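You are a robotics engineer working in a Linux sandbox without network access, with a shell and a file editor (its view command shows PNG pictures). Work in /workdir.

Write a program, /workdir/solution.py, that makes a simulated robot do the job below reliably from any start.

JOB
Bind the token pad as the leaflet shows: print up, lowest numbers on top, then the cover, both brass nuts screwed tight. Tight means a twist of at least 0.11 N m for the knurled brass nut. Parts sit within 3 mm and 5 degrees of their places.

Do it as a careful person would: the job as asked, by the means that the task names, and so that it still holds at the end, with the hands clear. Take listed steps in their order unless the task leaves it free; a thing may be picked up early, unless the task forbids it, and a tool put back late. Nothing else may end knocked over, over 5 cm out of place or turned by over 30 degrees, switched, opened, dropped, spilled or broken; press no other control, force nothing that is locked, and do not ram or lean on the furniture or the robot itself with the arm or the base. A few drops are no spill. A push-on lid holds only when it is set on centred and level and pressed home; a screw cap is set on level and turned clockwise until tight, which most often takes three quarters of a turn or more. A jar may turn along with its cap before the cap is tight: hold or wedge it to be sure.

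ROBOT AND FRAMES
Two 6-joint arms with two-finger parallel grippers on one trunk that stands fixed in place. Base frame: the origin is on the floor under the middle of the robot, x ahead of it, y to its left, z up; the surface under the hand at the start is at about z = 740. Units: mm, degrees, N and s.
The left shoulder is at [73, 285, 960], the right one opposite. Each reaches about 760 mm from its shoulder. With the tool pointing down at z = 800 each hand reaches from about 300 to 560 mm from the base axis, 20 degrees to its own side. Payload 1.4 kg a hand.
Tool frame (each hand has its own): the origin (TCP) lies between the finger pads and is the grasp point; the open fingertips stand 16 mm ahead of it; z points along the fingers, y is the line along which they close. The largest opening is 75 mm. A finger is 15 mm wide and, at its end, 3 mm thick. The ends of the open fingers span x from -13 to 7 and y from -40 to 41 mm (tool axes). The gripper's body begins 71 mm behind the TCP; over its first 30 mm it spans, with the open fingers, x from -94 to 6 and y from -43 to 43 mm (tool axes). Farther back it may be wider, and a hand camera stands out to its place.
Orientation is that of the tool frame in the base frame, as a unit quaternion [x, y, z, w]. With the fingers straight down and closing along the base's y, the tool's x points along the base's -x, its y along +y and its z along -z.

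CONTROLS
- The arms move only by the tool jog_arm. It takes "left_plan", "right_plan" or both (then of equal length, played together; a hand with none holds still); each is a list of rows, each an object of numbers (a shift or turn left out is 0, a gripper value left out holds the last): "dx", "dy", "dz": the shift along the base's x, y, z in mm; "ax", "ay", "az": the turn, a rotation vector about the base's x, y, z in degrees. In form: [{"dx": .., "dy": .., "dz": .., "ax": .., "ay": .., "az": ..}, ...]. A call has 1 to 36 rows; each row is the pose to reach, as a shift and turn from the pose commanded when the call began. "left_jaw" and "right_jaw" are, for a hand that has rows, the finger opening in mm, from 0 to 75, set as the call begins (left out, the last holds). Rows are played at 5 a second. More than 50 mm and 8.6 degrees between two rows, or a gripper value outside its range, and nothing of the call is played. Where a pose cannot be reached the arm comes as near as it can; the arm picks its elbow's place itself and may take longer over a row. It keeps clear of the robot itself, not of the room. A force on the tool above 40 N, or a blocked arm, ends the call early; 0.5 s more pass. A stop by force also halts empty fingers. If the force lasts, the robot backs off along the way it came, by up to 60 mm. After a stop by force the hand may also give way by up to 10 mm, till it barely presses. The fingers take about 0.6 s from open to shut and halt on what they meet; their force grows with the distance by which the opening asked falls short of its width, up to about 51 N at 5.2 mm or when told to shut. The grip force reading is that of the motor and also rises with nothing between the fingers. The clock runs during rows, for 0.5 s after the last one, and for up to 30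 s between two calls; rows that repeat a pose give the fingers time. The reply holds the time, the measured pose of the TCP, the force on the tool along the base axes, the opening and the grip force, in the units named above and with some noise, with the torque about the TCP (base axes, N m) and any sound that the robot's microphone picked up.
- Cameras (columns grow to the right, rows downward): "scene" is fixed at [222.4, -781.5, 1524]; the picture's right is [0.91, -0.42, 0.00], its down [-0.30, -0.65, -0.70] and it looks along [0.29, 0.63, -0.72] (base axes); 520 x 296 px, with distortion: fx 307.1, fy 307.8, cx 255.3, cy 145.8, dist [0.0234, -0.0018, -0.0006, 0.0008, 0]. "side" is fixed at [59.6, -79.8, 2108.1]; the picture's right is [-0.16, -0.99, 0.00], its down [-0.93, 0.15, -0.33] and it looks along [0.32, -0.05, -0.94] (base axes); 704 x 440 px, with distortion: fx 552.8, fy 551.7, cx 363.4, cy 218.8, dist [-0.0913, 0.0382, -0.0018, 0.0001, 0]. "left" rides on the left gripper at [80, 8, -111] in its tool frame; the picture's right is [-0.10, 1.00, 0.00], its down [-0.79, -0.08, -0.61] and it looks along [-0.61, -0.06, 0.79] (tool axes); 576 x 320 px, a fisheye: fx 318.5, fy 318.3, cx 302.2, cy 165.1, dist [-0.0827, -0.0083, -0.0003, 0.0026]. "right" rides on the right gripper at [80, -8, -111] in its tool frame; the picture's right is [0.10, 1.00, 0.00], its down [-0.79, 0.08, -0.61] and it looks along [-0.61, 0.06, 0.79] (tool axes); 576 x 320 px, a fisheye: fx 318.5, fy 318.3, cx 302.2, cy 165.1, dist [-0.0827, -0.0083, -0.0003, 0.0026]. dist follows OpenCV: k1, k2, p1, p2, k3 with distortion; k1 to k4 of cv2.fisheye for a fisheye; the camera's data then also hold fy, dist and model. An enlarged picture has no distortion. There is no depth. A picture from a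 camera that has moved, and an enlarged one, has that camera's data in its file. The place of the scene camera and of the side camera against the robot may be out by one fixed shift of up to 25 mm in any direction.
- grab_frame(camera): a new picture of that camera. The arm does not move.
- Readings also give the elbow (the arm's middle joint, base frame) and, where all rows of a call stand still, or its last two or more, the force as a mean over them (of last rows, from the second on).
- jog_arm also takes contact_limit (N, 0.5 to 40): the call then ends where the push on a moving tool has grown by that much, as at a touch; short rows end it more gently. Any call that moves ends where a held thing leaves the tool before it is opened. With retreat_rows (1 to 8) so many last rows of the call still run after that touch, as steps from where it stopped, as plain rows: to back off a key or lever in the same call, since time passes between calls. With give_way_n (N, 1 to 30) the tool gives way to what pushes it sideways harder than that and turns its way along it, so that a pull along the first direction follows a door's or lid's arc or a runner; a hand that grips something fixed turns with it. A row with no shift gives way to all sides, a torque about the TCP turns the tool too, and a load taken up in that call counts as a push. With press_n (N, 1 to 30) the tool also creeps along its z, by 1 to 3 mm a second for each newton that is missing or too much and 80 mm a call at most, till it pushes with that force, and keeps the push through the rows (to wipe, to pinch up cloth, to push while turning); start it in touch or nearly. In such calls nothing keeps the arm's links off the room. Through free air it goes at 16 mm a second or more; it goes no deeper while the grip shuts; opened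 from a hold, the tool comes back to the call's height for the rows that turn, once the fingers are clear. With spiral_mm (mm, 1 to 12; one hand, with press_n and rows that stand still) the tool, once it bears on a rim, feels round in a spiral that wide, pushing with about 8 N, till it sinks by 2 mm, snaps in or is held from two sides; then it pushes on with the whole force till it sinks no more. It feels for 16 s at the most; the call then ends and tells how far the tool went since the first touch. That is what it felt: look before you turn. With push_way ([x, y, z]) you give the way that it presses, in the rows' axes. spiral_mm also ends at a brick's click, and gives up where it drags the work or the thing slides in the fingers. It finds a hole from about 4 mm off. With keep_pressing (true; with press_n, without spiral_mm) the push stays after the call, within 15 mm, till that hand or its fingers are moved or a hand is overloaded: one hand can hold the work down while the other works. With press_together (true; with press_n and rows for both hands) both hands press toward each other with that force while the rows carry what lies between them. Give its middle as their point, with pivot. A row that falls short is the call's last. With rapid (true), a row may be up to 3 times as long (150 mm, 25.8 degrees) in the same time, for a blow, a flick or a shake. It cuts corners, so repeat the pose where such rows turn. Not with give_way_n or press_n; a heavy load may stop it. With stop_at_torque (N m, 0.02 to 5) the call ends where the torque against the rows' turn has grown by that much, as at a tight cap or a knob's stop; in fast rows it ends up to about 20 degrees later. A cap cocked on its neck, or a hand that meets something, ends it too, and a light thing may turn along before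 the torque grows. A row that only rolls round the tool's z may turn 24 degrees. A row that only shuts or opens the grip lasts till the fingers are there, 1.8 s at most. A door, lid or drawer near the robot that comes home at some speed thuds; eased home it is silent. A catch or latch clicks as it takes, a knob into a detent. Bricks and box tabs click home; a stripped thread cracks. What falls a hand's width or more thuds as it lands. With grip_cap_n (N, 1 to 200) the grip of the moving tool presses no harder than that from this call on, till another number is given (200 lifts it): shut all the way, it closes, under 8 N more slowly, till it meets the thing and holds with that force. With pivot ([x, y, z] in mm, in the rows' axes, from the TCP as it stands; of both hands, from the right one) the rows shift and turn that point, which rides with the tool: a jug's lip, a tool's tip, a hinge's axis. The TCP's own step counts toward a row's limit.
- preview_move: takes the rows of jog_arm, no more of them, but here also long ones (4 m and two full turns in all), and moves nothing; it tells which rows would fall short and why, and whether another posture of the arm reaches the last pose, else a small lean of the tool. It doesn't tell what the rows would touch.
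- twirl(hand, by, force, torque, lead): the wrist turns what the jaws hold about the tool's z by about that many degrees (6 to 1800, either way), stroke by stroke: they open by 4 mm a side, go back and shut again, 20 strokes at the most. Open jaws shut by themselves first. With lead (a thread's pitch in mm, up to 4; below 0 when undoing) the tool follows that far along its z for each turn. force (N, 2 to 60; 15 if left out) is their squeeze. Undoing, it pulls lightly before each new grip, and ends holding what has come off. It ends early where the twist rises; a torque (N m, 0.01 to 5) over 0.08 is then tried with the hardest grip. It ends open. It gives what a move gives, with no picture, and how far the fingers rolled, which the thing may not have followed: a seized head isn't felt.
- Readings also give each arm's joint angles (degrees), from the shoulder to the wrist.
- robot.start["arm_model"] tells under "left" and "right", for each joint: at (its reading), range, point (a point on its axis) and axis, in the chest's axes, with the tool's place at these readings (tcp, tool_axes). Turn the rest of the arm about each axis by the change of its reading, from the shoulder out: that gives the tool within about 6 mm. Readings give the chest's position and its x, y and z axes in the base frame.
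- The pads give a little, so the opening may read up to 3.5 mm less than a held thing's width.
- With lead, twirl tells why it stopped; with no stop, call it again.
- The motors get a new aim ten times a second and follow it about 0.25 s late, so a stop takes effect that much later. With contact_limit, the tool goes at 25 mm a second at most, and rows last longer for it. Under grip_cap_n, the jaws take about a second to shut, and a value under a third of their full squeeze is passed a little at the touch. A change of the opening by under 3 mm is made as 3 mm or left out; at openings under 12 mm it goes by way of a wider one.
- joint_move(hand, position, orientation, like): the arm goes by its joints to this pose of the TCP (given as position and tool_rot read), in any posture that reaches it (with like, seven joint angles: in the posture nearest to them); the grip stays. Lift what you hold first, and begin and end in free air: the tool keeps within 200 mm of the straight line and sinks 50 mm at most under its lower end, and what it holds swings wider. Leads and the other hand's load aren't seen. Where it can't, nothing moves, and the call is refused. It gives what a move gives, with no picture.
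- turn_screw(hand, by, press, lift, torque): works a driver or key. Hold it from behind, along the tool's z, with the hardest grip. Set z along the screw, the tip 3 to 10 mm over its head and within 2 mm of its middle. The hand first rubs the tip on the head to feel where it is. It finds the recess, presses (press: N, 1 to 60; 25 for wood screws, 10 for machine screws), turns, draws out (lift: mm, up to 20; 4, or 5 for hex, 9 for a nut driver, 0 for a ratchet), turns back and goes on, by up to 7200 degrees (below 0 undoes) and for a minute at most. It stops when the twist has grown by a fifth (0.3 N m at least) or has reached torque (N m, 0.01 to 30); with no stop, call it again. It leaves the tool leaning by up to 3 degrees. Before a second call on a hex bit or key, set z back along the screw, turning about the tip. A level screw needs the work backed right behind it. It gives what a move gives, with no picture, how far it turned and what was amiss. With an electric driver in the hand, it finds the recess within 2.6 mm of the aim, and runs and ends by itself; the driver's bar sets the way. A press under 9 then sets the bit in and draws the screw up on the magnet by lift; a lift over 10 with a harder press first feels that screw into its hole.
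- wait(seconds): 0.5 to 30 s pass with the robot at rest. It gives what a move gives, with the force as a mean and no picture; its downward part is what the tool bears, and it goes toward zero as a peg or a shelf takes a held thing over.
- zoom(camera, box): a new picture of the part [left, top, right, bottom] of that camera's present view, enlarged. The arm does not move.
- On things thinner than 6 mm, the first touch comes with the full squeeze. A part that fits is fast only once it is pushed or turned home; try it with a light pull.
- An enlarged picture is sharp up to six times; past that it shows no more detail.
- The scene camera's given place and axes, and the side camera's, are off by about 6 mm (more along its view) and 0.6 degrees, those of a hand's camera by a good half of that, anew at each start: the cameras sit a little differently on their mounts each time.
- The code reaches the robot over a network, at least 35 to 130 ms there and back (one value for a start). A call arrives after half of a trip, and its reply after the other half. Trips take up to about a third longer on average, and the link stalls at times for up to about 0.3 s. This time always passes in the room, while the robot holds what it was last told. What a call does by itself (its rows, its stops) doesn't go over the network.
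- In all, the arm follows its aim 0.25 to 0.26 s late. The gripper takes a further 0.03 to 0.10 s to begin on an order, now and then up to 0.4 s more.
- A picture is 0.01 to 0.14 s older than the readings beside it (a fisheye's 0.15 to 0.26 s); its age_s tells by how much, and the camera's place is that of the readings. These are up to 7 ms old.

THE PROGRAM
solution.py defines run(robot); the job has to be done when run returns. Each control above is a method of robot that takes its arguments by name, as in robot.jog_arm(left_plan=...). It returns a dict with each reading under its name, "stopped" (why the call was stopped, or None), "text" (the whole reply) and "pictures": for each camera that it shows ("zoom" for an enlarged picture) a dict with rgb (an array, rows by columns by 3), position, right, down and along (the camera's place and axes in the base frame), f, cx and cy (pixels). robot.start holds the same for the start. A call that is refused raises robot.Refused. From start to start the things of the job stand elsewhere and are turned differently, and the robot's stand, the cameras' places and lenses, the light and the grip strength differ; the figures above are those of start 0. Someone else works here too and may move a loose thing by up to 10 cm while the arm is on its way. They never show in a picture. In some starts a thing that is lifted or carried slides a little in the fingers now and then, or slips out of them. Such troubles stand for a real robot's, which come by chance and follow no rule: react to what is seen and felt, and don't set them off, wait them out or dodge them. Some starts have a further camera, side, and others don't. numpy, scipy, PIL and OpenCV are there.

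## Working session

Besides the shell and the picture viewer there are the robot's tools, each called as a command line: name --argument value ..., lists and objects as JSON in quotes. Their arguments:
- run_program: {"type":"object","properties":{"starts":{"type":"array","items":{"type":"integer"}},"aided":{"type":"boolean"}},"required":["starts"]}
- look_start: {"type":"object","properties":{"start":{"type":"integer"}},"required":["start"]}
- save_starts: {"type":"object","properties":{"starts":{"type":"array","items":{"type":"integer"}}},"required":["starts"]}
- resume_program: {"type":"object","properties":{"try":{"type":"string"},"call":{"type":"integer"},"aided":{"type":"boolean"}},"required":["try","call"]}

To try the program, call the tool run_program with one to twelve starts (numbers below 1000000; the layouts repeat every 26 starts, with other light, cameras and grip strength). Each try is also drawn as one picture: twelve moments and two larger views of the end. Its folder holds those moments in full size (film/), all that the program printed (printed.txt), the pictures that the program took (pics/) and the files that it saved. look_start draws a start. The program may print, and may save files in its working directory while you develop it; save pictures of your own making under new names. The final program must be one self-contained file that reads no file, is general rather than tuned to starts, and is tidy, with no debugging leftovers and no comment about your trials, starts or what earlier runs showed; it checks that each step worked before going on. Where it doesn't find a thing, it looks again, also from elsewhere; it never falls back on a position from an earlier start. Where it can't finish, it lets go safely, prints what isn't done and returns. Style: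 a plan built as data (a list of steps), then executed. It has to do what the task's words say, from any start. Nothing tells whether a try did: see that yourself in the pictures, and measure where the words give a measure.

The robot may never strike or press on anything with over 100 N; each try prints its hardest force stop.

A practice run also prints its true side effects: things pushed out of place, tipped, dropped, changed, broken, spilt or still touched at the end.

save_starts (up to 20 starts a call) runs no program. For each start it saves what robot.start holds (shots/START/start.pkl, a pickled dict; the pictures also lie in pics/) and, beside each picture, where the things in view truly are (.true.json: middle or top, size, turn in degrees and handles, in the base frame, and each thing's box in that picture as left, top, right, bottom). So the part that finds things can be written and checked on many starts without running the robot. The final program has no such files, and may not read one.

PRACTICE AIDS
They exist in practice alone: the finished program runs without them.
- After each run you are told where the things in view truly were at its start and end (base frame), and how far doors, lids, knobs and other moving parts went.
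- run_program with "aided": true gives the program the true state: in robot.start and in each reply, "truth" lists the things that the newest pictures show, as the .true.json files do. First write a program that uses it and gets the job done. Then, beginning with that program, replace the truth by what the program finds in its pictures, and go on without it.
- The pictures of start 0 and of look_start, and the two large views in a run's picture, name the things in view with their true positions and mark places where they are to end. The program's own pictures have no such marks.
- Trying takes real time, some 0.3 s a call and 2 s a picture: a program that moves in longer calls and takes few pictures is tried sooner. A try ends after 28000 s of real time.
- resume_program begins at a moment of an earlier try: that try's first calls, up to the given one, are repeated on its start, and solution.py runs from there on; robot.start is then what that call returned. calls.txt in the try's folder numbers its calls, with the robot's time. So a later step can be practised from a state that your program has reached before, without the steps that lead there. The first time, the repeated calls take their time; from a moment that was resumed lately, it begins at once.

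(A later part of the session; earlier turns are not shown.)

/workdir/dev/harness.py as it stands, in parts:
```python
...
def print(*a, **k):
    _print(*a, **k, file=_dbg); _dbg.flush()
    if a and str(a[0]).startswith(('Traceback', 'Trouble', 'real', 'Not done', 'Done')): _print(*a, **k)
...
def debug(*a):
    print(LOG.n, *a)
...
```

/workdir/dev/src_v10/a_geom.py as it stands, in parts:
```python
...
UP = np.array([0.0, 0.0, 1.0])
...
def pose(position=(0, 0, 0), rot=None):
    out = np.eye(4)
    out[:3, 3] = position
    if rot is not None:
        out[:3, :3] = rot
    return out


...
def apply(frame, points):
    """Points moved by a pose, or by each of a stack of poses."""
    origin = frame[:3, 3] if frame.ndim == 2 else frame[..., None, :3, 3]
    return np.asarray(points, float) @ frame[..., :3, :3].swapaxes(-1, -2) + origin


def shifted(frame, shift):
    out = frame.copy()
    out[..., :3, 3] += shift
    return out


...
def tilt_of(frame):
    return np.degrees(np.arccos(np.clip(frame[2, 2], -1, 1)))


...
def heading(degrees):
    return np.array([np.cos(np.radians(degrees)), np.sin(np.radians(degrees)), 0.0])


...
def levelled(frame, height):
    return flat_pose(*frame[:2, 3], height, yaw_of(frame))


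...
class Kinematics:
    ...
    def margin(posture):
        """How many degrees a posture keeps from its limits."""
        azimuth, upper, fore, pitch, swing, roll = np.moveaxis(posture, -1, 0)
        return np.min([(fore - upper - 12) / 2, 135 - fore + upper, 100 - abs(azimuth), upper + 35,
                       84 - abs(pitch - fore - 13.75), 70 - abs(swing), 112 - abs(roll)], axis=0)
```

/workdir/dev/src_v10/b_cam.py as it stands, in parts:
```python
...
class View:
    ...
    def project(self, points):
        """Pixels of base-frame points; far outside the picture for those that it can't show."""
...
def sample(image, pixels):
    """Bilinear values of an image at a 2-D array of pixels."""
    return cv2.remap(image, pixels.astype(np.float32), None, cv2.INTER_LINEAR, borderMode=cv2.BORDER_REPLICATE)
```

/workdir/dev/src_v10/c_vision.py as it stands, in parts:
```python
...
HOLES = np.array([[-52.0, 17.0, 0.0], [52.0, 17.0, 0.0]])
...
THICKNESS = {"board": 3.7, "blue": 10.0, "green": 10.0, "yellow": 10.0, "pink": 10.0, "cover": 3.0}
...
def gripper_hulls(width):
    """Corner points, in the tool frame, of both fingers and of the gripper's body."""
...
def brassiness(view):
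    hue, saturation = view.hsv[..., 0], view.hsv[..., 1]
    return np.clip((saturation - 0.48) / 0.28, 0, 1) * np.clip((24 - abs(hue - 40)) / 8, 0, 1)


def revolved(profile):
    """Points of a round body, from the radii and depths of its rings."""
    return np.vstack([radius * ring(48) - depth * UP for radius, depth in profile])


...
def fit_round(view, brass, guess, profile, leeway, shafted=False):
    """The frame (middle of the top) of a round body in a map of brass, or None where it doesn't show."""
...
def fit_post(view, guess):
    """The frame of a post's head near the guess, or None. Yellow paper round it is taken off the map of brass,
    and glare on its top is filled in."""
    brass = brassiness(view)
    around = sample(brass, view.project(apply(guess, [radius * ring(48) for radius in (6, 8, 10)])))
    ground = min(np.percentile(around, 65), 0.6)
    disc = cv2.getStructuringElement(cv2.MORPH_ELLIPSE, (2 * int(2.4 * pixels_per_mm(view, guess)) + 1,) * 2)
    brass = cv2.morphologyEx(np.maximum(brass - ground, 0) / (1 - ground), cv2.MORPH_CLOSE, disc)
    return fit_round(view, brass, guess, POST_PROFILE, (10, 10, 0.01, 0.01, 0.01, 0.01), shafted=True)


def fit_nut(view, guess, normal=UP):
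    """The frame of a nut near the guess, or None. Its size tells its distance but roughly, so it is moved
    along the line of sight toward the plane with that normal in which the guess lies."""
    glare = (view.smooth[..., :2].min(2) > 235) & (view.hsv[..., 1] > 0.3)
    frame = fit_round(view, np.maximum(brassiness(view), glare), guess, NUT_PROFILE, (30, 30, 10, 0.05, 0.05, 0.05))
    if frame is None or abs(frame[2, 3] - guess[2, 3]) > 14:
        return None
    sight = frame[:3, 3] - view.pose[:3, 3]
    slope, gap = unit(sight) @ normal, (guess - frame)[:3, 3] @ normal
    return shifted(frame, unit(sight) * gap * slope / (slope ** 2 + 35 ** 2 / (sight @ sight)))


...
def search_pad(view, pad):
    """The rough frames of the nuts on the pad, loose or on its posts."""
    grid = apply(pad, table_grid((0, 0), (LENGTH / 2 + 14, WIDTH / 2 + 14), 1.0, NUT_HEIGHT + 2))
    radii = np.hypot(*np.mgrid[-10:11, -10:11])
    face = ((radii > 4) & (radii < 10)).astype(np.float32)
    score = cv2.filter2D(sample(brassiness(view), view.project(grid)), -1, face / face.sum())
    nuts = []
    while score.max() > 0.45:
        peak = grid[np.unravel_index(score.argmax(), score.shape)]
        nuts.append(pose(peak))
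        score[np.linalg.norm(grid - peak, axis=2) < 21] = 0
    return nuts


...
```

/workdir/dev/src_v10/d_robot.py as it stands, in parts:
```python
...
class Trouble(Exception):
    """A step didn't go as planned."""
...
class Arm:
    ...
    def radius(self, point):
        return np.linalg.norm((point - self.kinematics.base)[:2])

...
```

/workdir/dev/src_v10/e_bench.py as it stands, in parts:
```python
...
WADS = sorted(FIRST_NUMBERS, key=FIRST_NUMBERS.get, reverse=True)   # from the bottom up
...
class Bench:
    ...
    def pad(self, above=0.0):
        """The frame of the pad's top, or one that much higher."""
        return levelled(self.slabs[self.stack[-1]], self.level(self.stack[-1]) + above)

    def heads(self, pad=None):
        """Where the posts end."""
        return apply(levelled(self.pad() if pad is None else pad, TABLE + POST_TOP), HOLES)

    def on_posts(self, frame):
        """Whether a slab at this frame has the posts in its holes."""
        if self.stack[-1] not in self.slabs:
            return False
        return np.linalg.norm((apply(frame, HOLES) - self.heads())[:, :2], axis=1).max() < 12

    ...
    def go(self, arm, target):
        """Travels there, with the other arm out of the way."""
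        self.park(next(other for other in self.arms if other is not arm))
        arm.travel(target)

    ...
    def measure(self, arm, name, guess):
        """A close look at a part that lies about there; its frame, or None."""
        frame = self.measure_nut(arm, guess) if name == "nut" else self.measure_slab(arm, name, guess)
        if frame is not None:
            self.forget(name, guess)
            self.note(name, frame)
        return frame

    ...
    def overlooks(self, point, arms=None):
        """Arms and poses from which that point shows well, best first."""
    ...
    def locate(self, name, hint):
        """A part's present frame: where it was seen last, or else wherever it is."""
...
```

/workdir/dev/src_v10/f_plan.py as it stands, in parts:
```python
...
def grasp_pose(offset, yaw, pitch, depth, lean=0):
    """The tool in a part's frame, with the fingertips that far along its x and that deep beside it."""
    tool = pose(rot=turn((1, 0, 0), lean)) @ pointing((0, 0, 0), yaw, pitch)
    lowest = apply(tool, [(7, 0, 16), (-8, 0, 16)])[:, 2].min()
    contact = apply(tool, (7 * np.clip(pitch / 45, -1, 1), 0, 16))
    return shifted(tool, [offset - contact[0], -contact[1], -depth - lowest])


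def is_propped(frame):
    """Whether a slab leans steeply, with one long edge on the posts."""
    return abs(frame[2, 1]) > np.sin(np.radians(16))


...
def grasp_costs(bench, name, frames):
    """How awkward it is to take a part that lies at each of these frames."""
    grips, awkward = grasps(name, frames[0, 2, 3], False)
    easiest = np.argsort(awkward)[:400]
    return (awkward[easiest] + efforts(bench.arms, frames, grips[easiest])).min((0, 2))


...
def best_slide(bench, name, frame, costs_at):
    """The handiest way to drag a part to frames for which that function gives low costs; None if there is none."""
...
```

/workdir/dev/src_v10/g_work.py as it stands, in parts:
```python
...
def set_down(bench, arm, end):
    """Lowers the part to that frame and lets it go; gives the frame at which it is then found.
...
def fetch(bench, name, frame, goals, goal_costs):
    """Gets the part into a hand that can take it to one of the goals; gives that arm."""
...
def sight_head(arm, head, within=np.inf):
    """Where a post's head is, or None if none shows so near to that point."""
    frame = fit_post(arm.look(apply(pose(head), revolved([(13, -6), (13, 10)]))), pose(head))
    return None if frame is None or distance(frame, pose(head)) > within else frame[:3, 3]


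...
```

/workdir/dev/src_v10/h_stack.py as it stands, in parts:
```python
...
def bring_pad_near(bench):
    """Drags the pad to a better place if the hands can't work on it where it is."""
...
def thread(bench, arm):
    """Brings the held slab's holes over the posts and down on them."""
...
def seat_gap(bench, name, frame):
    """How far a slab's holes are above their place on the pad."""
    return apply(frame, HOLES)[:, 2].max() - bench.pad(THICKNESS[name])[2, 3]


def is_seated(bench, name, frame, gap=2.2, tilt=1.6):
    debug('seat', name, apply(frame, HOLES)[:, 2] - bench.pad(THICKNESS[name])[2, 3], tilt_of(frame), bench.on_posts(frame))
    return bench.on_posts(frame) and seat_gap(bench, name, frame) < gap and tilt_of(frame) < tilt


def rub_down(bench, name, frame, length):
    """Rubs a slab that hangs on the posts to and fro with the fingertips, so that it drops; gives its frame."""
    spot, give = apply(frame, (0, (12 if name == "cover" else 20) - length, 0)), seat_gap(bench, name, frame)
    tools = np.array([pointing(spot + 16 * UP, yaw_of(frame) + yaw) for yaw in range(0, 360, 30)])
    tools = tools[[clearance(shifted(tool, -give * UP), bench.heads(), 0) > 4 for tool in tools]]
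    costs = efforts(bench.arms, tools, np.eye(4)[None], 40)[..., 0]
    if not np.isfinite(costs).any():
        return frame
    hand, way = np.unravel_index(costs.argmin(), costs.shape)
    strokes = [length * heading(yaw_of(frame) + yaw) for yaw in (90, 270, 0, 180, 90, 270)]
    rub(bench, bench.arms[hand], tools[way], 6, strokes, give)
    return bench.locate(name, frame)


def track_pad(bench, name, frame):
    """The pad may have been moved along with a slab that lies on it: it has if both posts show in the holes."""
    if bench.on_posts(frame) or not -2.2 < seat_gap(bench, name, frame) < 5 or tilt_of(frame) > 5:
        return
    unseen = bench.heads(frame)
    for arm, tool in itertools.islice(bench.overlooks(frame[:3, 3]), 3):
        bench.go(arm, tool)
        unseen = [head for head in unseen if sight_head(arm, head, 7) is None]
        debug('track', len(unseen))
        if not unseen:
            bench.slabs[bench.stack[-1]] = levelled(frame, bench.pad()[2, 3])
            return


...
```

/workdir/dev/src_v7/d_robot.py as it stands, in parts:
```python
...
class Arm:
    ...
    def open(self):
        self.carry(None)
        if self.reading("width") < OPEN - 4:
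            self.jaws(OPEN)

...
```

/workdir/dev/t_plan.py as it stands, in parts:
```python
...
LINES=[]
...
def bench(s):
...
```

View /workdir/dev/t98.png

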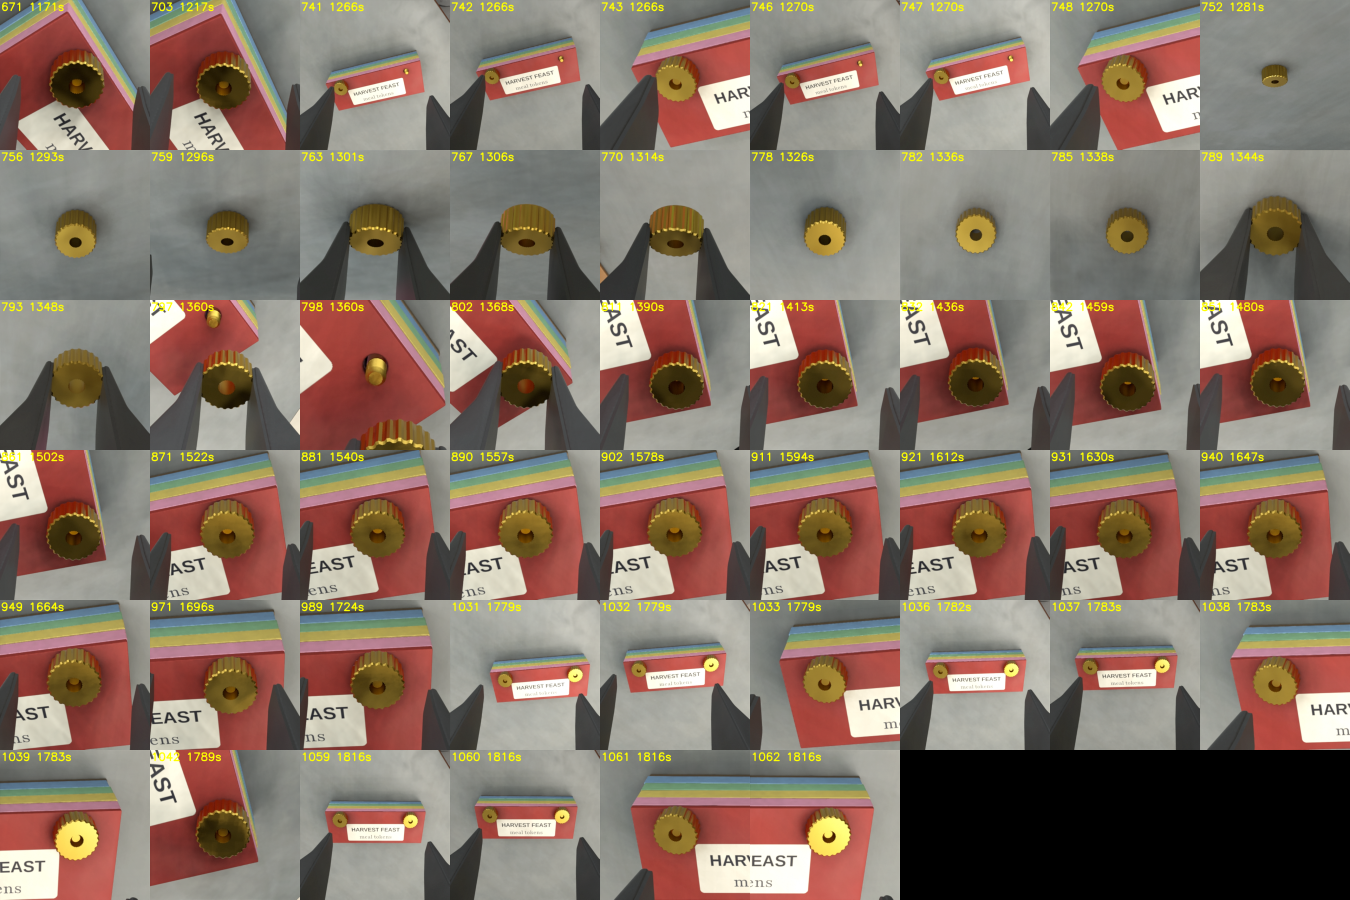

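```bash
cd /workdir; python3 - <<'E'
from dev.sub import sub
import re
sub('src/c_vision.py',
('''def revolved(profile):''','''def nut_map(view):
    """The map of brass, with the glare that a nut's flat face may throw."""
    glare = (view.smooth[..., :2].min(2) > 235) & (view.hsv[..., 1] > 0.3)
    return np.maximum(brassiness(view), glare)


def revolved(profile):'''),
('''    glare = (view.smooth[..., :2].min(2) > 235) & (view.hsv[..., 1] > 0.3)
    frame = fit_round(view, np.maximum(brassiness(view), glare), guess,''','''    frame = fit_round(view, nut_map(view), guess,'''),
('''    brass = brassiness(view)
    score, place = match_round''','''    brass = nut_map(view)
    score, place = match_round'''),
('sample(brassiness(view), view.project(grid))','sample(nut_map(view), view.project(grid))'))
t=open('src/h_stack.py').read()
a=t.index('def is_seated('); b=t.index('def rub_down('); c=t.index('def track_pad(')
t=t[:a]+'''def lies_flat(bench, name, frame, gap=2.2, tilt=1.6):
    debug('seat', name, apply(frame, HOLES)[:, 2] - bench.pad(THICKNESS[name])[2, 3], tilt_of(frame), bench.on_posts(frame))
    return seat_gap(bench, name, frame) < gap and tilt_of(frame) < tilt


'''+t[b:c]+'''def shows_posts(bench, name, frame):
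    """Whether both posts show in a slab's holes. Its place doesn't tell: it may lie just beside them,
    and the pad may have been moved."""
    if not bench.on_posts(frame) and seat_gap(bench, name, frame) < -2.2:
        return False
    unseen = [0, 1]
    for arm, tool in itertools.islice(bench.overlooks(frame[:3, 3]), 4):
        bench.go(arm, tool)
        slab = bench.measure(arm, name, frame)
        unseen = [post for post in unseen if slab is None or sight_head(arm, bench.heads(slab)[post], 6) is None]
        debug('unseen', name, unseen)
        if not unseen:
            return True
    return False


def comes_home(bench, name, frame):
    """Whether a slab ends flat on the pad with the posts through it, after a rub if it hangs on them.
    The cover's last bit may be left to the nuts."""
    for length in (3, 7):
        if bench.on_posts(frame) and not is_propped(frame) and not lies_flat(bench, name, frame):
            frame = rub_down(bench, name, frame, length)
    slack = dict(gap=4.5, tilt=4.8) if name == "cover" else {}
    return lies_flat(bench, name, frame, **slack) and shows_posts(bench, name, frame)


def stack(bench, name):
    """Puts a slab over the posts, flat on what is there already."""
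    bring_pad_near(bench)
    if not comes_home(bench, name, bench.locate(name, bench.slabs.get(name))):
        arm = fetch(bench, name, bench.slabs[name], bench.pad(THICKNESS[name])[None], np.zeros(1))
        thread(bench, arm)
        seat = levelled(arm.tool() @ arm.held, bench.pad(THICKNESS[name])[2, 3])
        bench.slabs[bench.stack[-1]] = shifted(seat, -THICKNESS[name] * UP)
        if not comes_home(bench, name, set_down(bench, arm, seat)):
            raise Trouble(f"the {name} doesn't lie flat on the pad")
    del bench.slabs[bench.stack[-1]]
    bench.stack.append(name)
'''
open('src/h_stack.py','w').write(t)
E
./mk.sh; cd dev; cat > t_far.py <<'E'
from t_plan import *
b=bench(0); arm=b.arms[1]
for k in (*WADS,'cover'): b.slabs.pop(k,None)
print(arm.kinematics.base, arm.radius(np.array([665,-584,750.])), arm.radius(np.array([663,-483,750.])))
for r in range(640,760,10):
    p=arm.kinematics.base*[1,1,0]+r*heading(-25)+751*UP; F=pose(p)
    ms=[(round(float(arm.margin(F@grasp_pose(0,-25,pi,7.5))),1), round(apply(F@grasp_pose(0,-25,pi,7.5),np.vstack(gripper_hulls(75)))[:,2].min()-740,1)) for pi in (38,45,48,52)]
    LINES.clear(); m=best_slide(b,'nut',F,lambda e: grasp_costs(b,'nut',e))
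    print(r, [(a,float(c)) for a,c in ms], grasp_costs(b,'nut',F[None]), LINES[-1][3:9] if LINES else None)
rs=[]
for s in range(26):
    b=bench(s); rs+=[round(min(a.radius(n[:3,3]) for a in b.arms)) for n in b.nuts]
print(sorted(rs))
E
python3 t_far.py
```

```text
[  60. -300.  960.] 668.3419783314527 630.1571232637143
640 [(8.2, 2.1), (17.4, 2.1), (20.3, 2.1), (23.6, 2.1)] [34.] (78, 'grip', array([-12.,   4.,  12.]), 55, 'by', array([-19.,  16.,   0.]))
650 [(2.8, 2.1), (14.5, 2.1), (17.7, 2.1), (21.3, 2.1)] [41.] (78, 'grip', array([-10.,   8.,  12.]), 55, 'by', array([-23.,   9.,   0.]))
660 [(-10.4, 2.1), (11.0, 2.1), (14.8, 2.1), (18.8, 2.1)] [50.] (82, 'grip', array([-10.,   8.,  12.]), 55, 'by', array([-23.,   9.,   0.]))
670 [(-18.4, 2.1), (6.8, 2.1), (11.5, 2.1), (16.0, 2.1)] [61.] (84, 'grip', array([-12.,   4.,  12.]), 55, 'by', array([-34.,  29.,   0.]))
680 [(-26.4, 2.1), (0.2, 2.1), (7.3, 2.1), (12.8, 2.1)] [inf] (88, 'grip', array([-12.,   4.,  12.]), 55, 'by', array([-42.,  15.,   0.]))
690 [(-34.6, 2.1), (-12.8, 2.1), (1.3, 2.1), (9.1, 2.1)] [inf] (92, 'grip', array([-12.,   4.,  12.]), 55, 'by', array([-54.,  45.,   0.]))
700 [(-42.9, 2.1), (-20.8, 2.1), (-11.9, 2.1), (4.1, 2.1)] [inf] (97, 'grip', array([-12.,   4.,  12.]), 55, 'by', array([-66.,  24.,   0.]))
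710 [(-51.3, 2.1), (-28.9, 2.1), (-19.9, 2.1), (-8.9, 2.1)] [inf] (110, 'grip', array([-12.,   4.,  12.]), 55, 'by', array([-66.,  24.,   0.]))
720 [(-63.2, 2.1), (-37.1, 2.1), (-28.0, 2.1), (-16.7, 2.1)] [inf] (126, 'grip', array([-10.,   8.,  12.]), 55, 'by', array([-100.,    0.,    0.]))
730 [(-80.5, 2.1), (-45.5, 2.1), (-36.2, 2.1), (-24.8, 2.1)] [inf] (141, 'grip', array([-10.,   8.,  12.]), 55, 'by', array([-94.,  34.,   0.]))
740 [(-97.7, 2.1), (-53.9, 2.1), (-44.5, 2.1), (-32.9, 2.1)] [inf] (159, 'grip', array([-10.,   8.,  12.]), 55, 'by', array([-94.,  34.,   0.]))
750 [(-114.2, 2.1), (-62.5, 2.1), (-53.0, 2.1), (-41.2, 2.1)] [inf] None
[250, 255, 310, 312, 324, 332, 335, 352, 374, 388, 402, 406, 406, 407, 408, 419, 424, 425, 432, 436, 442, 445, 447, 448, 454, 464, 468, 471, 474, 476, 492, 497, 502, 515, 522, 529, 535, 536, 537, 541, 554, 561, 593, 599, 601, 604, 607, 610, 615, 630, 642, 669]
```

run_program --starts '[97,104]'

```text
start 97: the program ran to its end; ended at 1581 s after 935 calls; force stops 0; side effects: none; picture: runs/073_start97/film.png
truly, at the start (base frame, mm): back board middle [485.0, 65.0, 767.0], turned -132.0 degrees; blue token wad middle [615.0, 340.0, 745.0], turned -54.0 degrees; green token wad middle [364.0, -203.0, 745.0], turned -73.0 degrees; yellow token wad middle [404.0, 311.0, 745.0], turned -74.0 degrees; pink token wad middle [617.0, -106.0, 745.0], turned 44.0 degrees; red pad cover middle [635.0, 130.0, 755.0], turned -62.0 degrees; knurled brass nut middle [490.0, 337.0, 745.0], turned -36.0 degrees; knurled brass nut middle [254.0, 30.0, 745.0], turned -75.0 degrees; cover rest middle [635.0, 130.0, 747.0], turned -62.0 degrees
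truly, at the end (base frame, mm): back board middle [417.0, 83.0, 767.0], turned 51.0 degrees; blue token wad middle [417.0, 83.0, 749.0], turned 52.0 degrees; green token wad middle [417.0, 83.0, 759.0], turned 51.0 degrees; yellow token wad middle [417.0, 83.0, 769.0], turned 51.0 degrees; pink token wad middle [417.0, 83.0, 779.0], turned 51.0 degrees; red pad cover middle [417.0, 83.0, 785.0], turned 51.0 degrees; knurled brass nut middle [436.0, 135.0, 792.0], turned 32.0 degrees; knurled brass nut middle [371.0, 53.0, 792.0], turned 2.0 degrees
Trouble: the blue slipped from the left hand
Trouble: the cover slipped from the left hand
Done: the pad is bound
real 1536 calls 935

start 104: the program ran to its end; ended at 1961 s after 1106 calls; force stops 1, the hardest at 50 N; side effects: none; picture: runs/073_start104/film.png
truly, at the start (base frame, mm): back board middle [491.0, -178.0, 767.0], turned -77.0 degrees; blue token wad middle [608.0, 23.0, 745.0], turned -124.0 degrees; green token wad middle [320.0, -291.0, 745.0], turned 174.0 degrees; yellow token wad middle [329.0, -62.0, 745.0], turned 60.0 degrees; pink token wad middle [480.0, -463.0, 745.0], turned -11.0 degrees; red pad cover middle [601.0, -179.0, 755.0], turned -84.0 degrees; knurled brass nut middle [648.0, 178.0, 745.0], turned -53.0 degrees; knurled brass nut middle [663.0, -483.0, 745.0], turned 33.0 degrees
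truly, at the end (base frame, mm): back board middle [454.0, -178.0, 767.0], turned 114.0 degrees; blue token wad middle [454.0, -178.0, 749.0], turned 114.0 degrees; green token wad middle [454.0, -178.0, 759.0], turned 114.0 degrees; yellow token wad middle [455.0, -178.0, 769.0], turned 114.0 degrees; pink token wad middle [454.0, -178.0, 779.0], turned 114.0 degrees; red pad cover middle [454.0, -177.0, 785.0], turned 114.0 degrees; knurled brass nut middle [418.0, -137.0, 792.0], turned 126.0 degrees; knurled brass nut middle [460.0, -232.0, 792.0], turned -22.0 degrees; cover rest middle [601.0, -179.0, 747.0], turned -85.0 degrees
Trouble: the green doesn't go onto the posts
Trouble: the nut isn't on its post
Done: the pad is bound
real 1858 calls 1106
```

```bash
cd /workdir && ls && ls dev && wc -l src/*.py && ls -d runs/07* 2>/dev/null | tail -20
```

```text
dev
drop.sh
last.sh
mk.sh
pics
rs.sh
runs
shots
solution.py
src
start0
A.pkl
a1.py
col.py
common.py
draw.py
e1.py
e10.py
e2.py
e3.py
e4.py
e5.py
e6.py
e7.py
e8.py
e9.py
err.pkl
final.py
final_v1.py
final_v2.py
harness.py
kin0.py
m1.png
m2.png
m3.png
m4.png
m5.png
meas.py
mont.py
n1.py
n2.py
n3.py
n4.py
n5.py
nc.py
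nuts.pkl
nutz.py
ov.py
p1.py
rd.py
res.py
s1.py
slips.py
src_v1
src_v10
src_v2
src_v3
src_v4
src_v5
src_v6
src_v7
src_v8
src_v9
sub.py
t.png
t1.png
t104.png
t97.png
t98.png
t_cal.py
t_err.py
t_far.py
t_fit.py
t_flip.py
t_fr.py
t_glare.py
t_heads.py
t_kin.py
t_lean.py
t_model0.py
t_model1.py
t_model2.py
t_model3.py
t_model4.py
t_model5.py
t_numbers.py
t_nut.py
t_nut2.py
t_nut3.py
t_pad.py
t_plan.py
t_post0.py
t_prev.py
t_prev2.py
t_prev3.py
t_reach.py
t_round.py
t_tip.py
tight.py
tile.py
v.py
v2.py
v3.py
x1.py
x2.py
x20.py
x21.py
x22.py
x23.py
x24.py
x25.py
x26.py
x27.py
x28.py
x29.py
x3.py
x30.py
x31.py
x4.py
x_common.py
xdrop.py
xnd.py
xp.py
xq.py
   181 src/a_geom.py
    44 src/b_cam.py
   449 src/c_vision.py
   381 src/d_robot.py
   211 src/e_bench.py
   207 src/f_plan.py
   309 src/g_work.py
   172 src/h_stack.py
   200 src/i_nuts.py
    44 src/j_main.py
  2198 total
runs/070_start89
runs/070_start90
runs/070_start91
runs/070_start92
runs/070_start93
runs/071_start84
runs/072_start100
runs/072_start101
runs/072_start102
runs/072_start103
runs/072_start104
runs/072_start105
runs/072_start94
runs/072_start95
runs/072_start96
runs/072_start97
runs/072_start98
runs/072_start99
runs/073_start104
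runs/073_start97
```

```bash
cd /workdir && cat src/f_plan.py
```

```text
# --------------------------------------------------------- choosing a grasp

Move = collections.namedtuple("Move", "arm stance grip ends")
LIFT = 76.0
SPOTS = np.array([flat_pose(x, y, TABLE, yaw) for x in range(280, 541, 30) for y in range(-360, 361, 30)
                  for yaw in range(0, 360, 20)])
SLIDES = np.array([length * heading(yaw) for length in (25, 45, 70, 100) for yaw in range(0, 360, 20)])
POSTS = np.vstack([HOLES + rise * UP for rise in np.arange(5, POST_TOP, 5)])


def grasp_pose(offset, yaw, pitch, depth, lean=0):
    """The tool in a part's frame, with the fingertips that far along its x and that deep beside it."""
    tool = pose(rot=turn((1, 0, 0), lean)) @ pointing((0, 0, 0), yaw, pitch)
    lowest = apply(tool, [(7, 0, 16), (-8, 0, 16)])[:, 2].min()
    contact = apply(tool, (7 * np.clip(pitch / 45, -1, 1), 0, 16))
    return shifted(tool, [offset - contact[0], -contact[1], -depth - lowest])


def is_propped(frame):
    """Whether a slab leans steeply, with one long edge on the posts."""
    return abs(frame[2, 1]) > np.sin(np.radians(16))


def righted(name, frame):
    """The frame that the hand goes by: a propped slab is handled like a level one a little above its foot."""
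    if not is_propped(frame):
        return frame
    top = foot_of(name, frame) + height_of(name) + np.interp(tilt_of(frame), (45, 55, 70, 85), (2, 10, 14, 26))
    return flat_pose(*apply(frame, -height_of(name) / 2 * UP)[:2], top, yaw_of(frame))


def stances(name, frame):
    """The frames, against a part's own, that its grasps may be set in."""
    yield inverse(frame) @ righted(name, frame)
    if 0.1 < abs(frame[2, 1]) < 0.7:
        way, height = np.sign(frame[2, 1]), height_of(name)
        edge = np.array([0, -way * WIDTH / 2, 0])
        yield pose(edge + [0, 5 * way, 0.35 * height], turn((1, 0, 0), -0.8 * way * height)) @ pose(-edge)


def grasps(name, height, exact):
    """The ways to take a part with its top at that height, and how awkward each is.
    Exact ones hold it squarely and leave the camera a steep view, as the posts call for."""
    if name == "nut":
        ways = itertools.product([0], range(0, 360, 20), [0], [0] if exact else (0, 15, 28, 38, 45), [(0, 7.5)])
    else:
        if name in WADS:
            leans = [(0, 8.0), (-4, 6.0), (4, 6.0)]
        elif TABLE + 10 < height < TABLE + 25:
            leans = [(0, 5.0), (-4, 6.5), (4, 6.5), (-8, 8.0), (8, 8.0)]
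        else:
            leans = [(0, 3.5)]
        if exact:
            ways = itertools.product((-20, 0, 20), (0, 180), [0], (-8, 0, 8, 16), leans[:1])
        else:
            skews, pitches = (0, -14, 14, -27, 27), (-10, 0, 10, 20, 30, 38, 45)
            ways = itertools.product(range(-60, 61, 20), (0, 180), skews, pitches, leans)
    grips, awkward = zip(*[(grasp_pose(offset, yaw + skew, pitch, depth, lean),
                            0.3 * abs(offset) + 0.6 * abs(pitch) + 2.5 * abs(skew) + 15 * abs(lean))
                           for offset, yaw, skew, pitch, (lean, depth) in ways])
    return np.array(grips), np.array(awkward)


def touches(name):
    """The ways to set the shut fingertips on a part's top, and how awkward each is."""
    spots = [(0, 0, 0)] if name == "nut" else itertools.product((-55, -20, 20, 55), (-14, 0, 14), [0])
    tools, awkward, slants = [], [], ((0, 0), (25, 0), (40, 0), (55, 90), (55, -90))
    for spot, yaw, (pitch, roll) in itertools.product(spots, range(0, 360, 20), slants):
        if name == "nut" or np.linalg.norm(HOLES - spot, axis=1).min() > 15:
            tool = pointing(spot, yaw, pitch) @ pose(-16 * UP, turn(UP, roll))
            tools.append(shifted(tool, -apply(tool, list(itertools.product((7, -8), (-3, 3), [16])))[:, 2].min() * UP))
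            awkward.append(0.8 * pitch + 0.2 * abs(spot[0]) + 0.8 * abs(spot[1]))
    return np.array(tools), np.array(awkward)


def efforts(arms, frames, grips, lift=LIFT):
    """By arm, frame and grip: how near to its limits the arm works there; infinite where it can't."""
    tools = frames[:, None] @ grips
    margins = np.array([np.minimum(arm.margin(tools), arm.margin(shifted(tools, lift * UP)) + 4) for arm in arms])
    return np.where(margins > 4, 2.5 * np.maximum(20 - margins, 0), np.inf)


def grasp_costs(bench, name, frames):
    """How awkward it is to take a part that lies at each of these frames."""
    grips, awkward = grasps(name, frames[0, 2, 3], False)
    easiest = np.argsort(awkward)[:400]
    return (awkward[easiest] + efforts(bench.arms, frames, grips[easiest])).min((0, 2))


def clearance(tool, obstacles, opening=OPEN):
    """How far the hand keeps from these points."""
    points = apply(inverse(tool), obstacles)
    return outside([*gripper_hulls(opening), CAMERA_HULL], points[np.linalg.norm(points, axis=1) < 230]).min(initial=99)


def room_at(points, obstacles):
    """How far each point is from the nearest obstacle, seen from above."""
    return np.minimum(cKDTree(obstacles[:, :2]).query(points[..., :2])[0], 200)


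def free_spots(bench, name, frame):
    """Places on the table where there is room to lay the part down."""
    spots = shifted(SPOTS, height_of(name) * UP)
    middles = apply(spots, [(x, 0, 0) for x in ([0] if name == "nut" else (-55, -28, 0, 28, 55))])
    bumps = [apply(bump, top_points(*REST[:2])) for bump in bench.bumps]
    room = room_at(middles, np.vstack([bench.obstacles(name, frame), *bumps])).min(1)
    keep = room > 52
    if name != "board":
        keep &= np.linalg.norm(spots[:, None, :2, 3] - bench.heads()[:, :2], axis=2).min(1) > 110
    return spots[keep], 0.3 * np.maximum(80 - room[keep], 0)


def best_move(bench, name, frame, ends, costs, exact):
    """The handiest way to carry a part to one of these frames; None if there is none.
    The costs are those of the frames, for both arms or for each."""
    obstacles, openings = bench.obstacles(name, frame), np.arange(OPEN, 22, -7) if name == "nut" else [OPEN]
    for stance in () if exact and is_propped(frame) or not len(ends) else stances(name, frame):
        place = frame @ stance
        grips, awkward = grasps(name, place[2, 3], exact)
        start = awkward + efforts(bench.arms, place[None], grips)
        least = start.min((0, 1))
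        if tilt_of(place) > 5:
            least[apply(place @ grips, [(0, -40, 16), (0, 40, 16)])[..., 2].min(1) < TABLE - 1] = np.inf
        if tilt_of(ends[0]) > 90:
            least[((ends[0] @ grips)[:, 2, 2] > -0.2) | ((ends[0] @ grips)[:, 2, 3] < TABLE + 110)] = np.inf
        usable = (i for i in np.argsort(least) if np.isfinite(least[i])
                  and all(clearance(place @ grips[i], obstacles, opening) > 2.5 for opening in openings)
                  and (name != "board" or clearance(grips[i], POSTS) > 2.5))
        usable = list(itertools.islice(usable, 40))
        total = start[..., usable] + efforts(bench.arms, ends, grips[usable]) + costs[..., None] if usable else []
        for index in np.argsort(total, axis=None)[:600]:
            hand, end, way = np.unravel_index(index, total.shape)
            grip = grips[usable[way]]
            if np.isfinite(total[hand, end, way]) and (exact or clearance(ends[end] @ grip, obstacles) > 5):
                debug('move', name, exact, HANDS[hand], round(total[hand, end, way]), 'grip', grip[:3, 3], round(yaw_of(grip) + 180), round(180 - tilt_of(grip)), 'to', ends[end][:3, 3], round(yaw_of(ends[end])), 'stance', round(tilt_of(stance)))
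                return Move(bench.arms[hand], stance, grip, ends[np.argsort(total[hand, :, way])])
    return None


def best_slide(bench, name, frame, costs_at):
    """The handiest way to drag a part to frames for which that function gives low costs; None if there is none."""
    obstacles, ends = bench.obstacles(name, frame), shifted(np.tile(frame, (len(SLIDES), 1, 1)), SLIDES)
    ends[:, 2, 3] = frame[2, 3] if name in bench.stack else TABLE + height_of(name)
    face = apply(frame, nut_points() if name == "nut" else top_points(LENGTH, WIDTH))
    room = room_at(face + np.linspace(0, 1, 8)[:, None, None, None] * SLIDES[:, None], obstacles).min(-1)
    lengths = np.linalg.norm(SLIDES, axis=1)
    costs = np.minimum(costs_at(ends), 500 + np.linalg.norm(ends[:, :2, 3] - [330, 0], axis=1)) + 0.3 * lengths
    costs += 6 * np.maximum(26 - room[-1], 0) + 25 * np.maximum(np.minimum(room[0], 12) - room.min(0), 0)
    grips, awkward = touches(name)
    total = awkward + efforts(bench.arms, frame[None], grips) + efforts(bench.arms, ends, grips) + costs[:, None]
    for index in np.argsort(total, axis=None)[:600]:
        hand, end, way = np.unravel_index(index, total.shape)
        clear = all(clearance(place @ grips[way], obstacles, 0) > 3 for place in (frame, ends[end]))
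        clear &= name not in bench.stack or clearance(grips[way], POSTS, 0) > 12
        if np.isfinite(total[hand, end, way]) and clear:
            debug('slide', name, HANDS[hand], round(total[hand, end, way]), 'grip', grips[way][:3, 3], round(180 - tilt_of(grips[way])), 'by', SLIDES[end], room[[0, -1], end])
            return Move(bench.arms[hand], np.eye(4), grips[way], ends[[end]])
    return None


def next_move(bench, name, frame, goals, goal_costs):
    """The move that takes a part to one of its goals, or else to a spot from where one move will;
    and whether it is the last."""
    print_up = bench.printed.get(name, True)
    move = best_move(bench, name, frame, goals, goal_costs, True) if print_up else overturning(bench, name, frame)
    if move:
        return move, print_up
    spots, costs = free_spots(bench, name, frame)
    grips, awkward = grasps(name, TABLE, True)
    arrival = (efforts(bench.arms, goals, grips) + goal_costs[..., None]).min(1, keepdims=True)
    if not np.isfinite(arrival).any():
        raise Trouble(f"no hand can take the {name} to the pad")
    onward = (awkward + efforts(bench.arms, spots, grips) + arrival).min((0, 2))
    onward = np.minimum(onward, 300 + np.linalg.norm(spots[:, :2, 3] - [330, 0], axis=1))
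    return best_move(bench, name, frame, spots, costs + onward + 0.05 * distance(spots, frame), False), False


def overturning(bench, name, frame):
    """A move that stands a slab on its end, leaning so that it falls on its other face; or None."""
    spots, costs = free_spots(bench, name, frame)
    foot = np.array([LENGTH / 2, 0, 0])
    leaning = pose(-foot - THICKNESS[name] * UP, turn((0, 1, 0), 107)) @ pose(-foot)
    for side in () if is_propped(frame) else (np.eye(4), HALF_TURN):
        move = best_move(bench, name, frame, spots @ leaning @ side, 3 * costs + 0.1 * distance(spots, frame), False)
        if move:
            return move
    return None


def turning_costs(arms, heads):
    """By arm and post: how awkward it is to turn a nut there."""
    costs = []
    for arm in arms:
        frames = np.array([flat_pose(*head, arm.azimuth(head)) for head in heads])
        grips = np.array([pointing(14 * UP, yaw) for yaw in (-60, 0, 60)])
        costs.append(efforts([arm], frames, grips, 42)[0].max(1))
    return np.array(costs)


def site_costs(bench, sites):
    """How awkward it is to build the pad at each of these frames."""
    sites = shifted(sites, (TABLE - sites[:, 2:3, 3]) * UP)
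    grips, awkward = grasps("blue", TABLE, True)
    costs = (awkward + efforts(bench.arms, shifted(sites, 14 * UP), grips, 90)).min((0, 2))
    return costs + sum(turning_costs(bench.arms, apply(sites, [hole + POST_TOP * UP])[:, 0]).min(0) for hole in HOLES)
```

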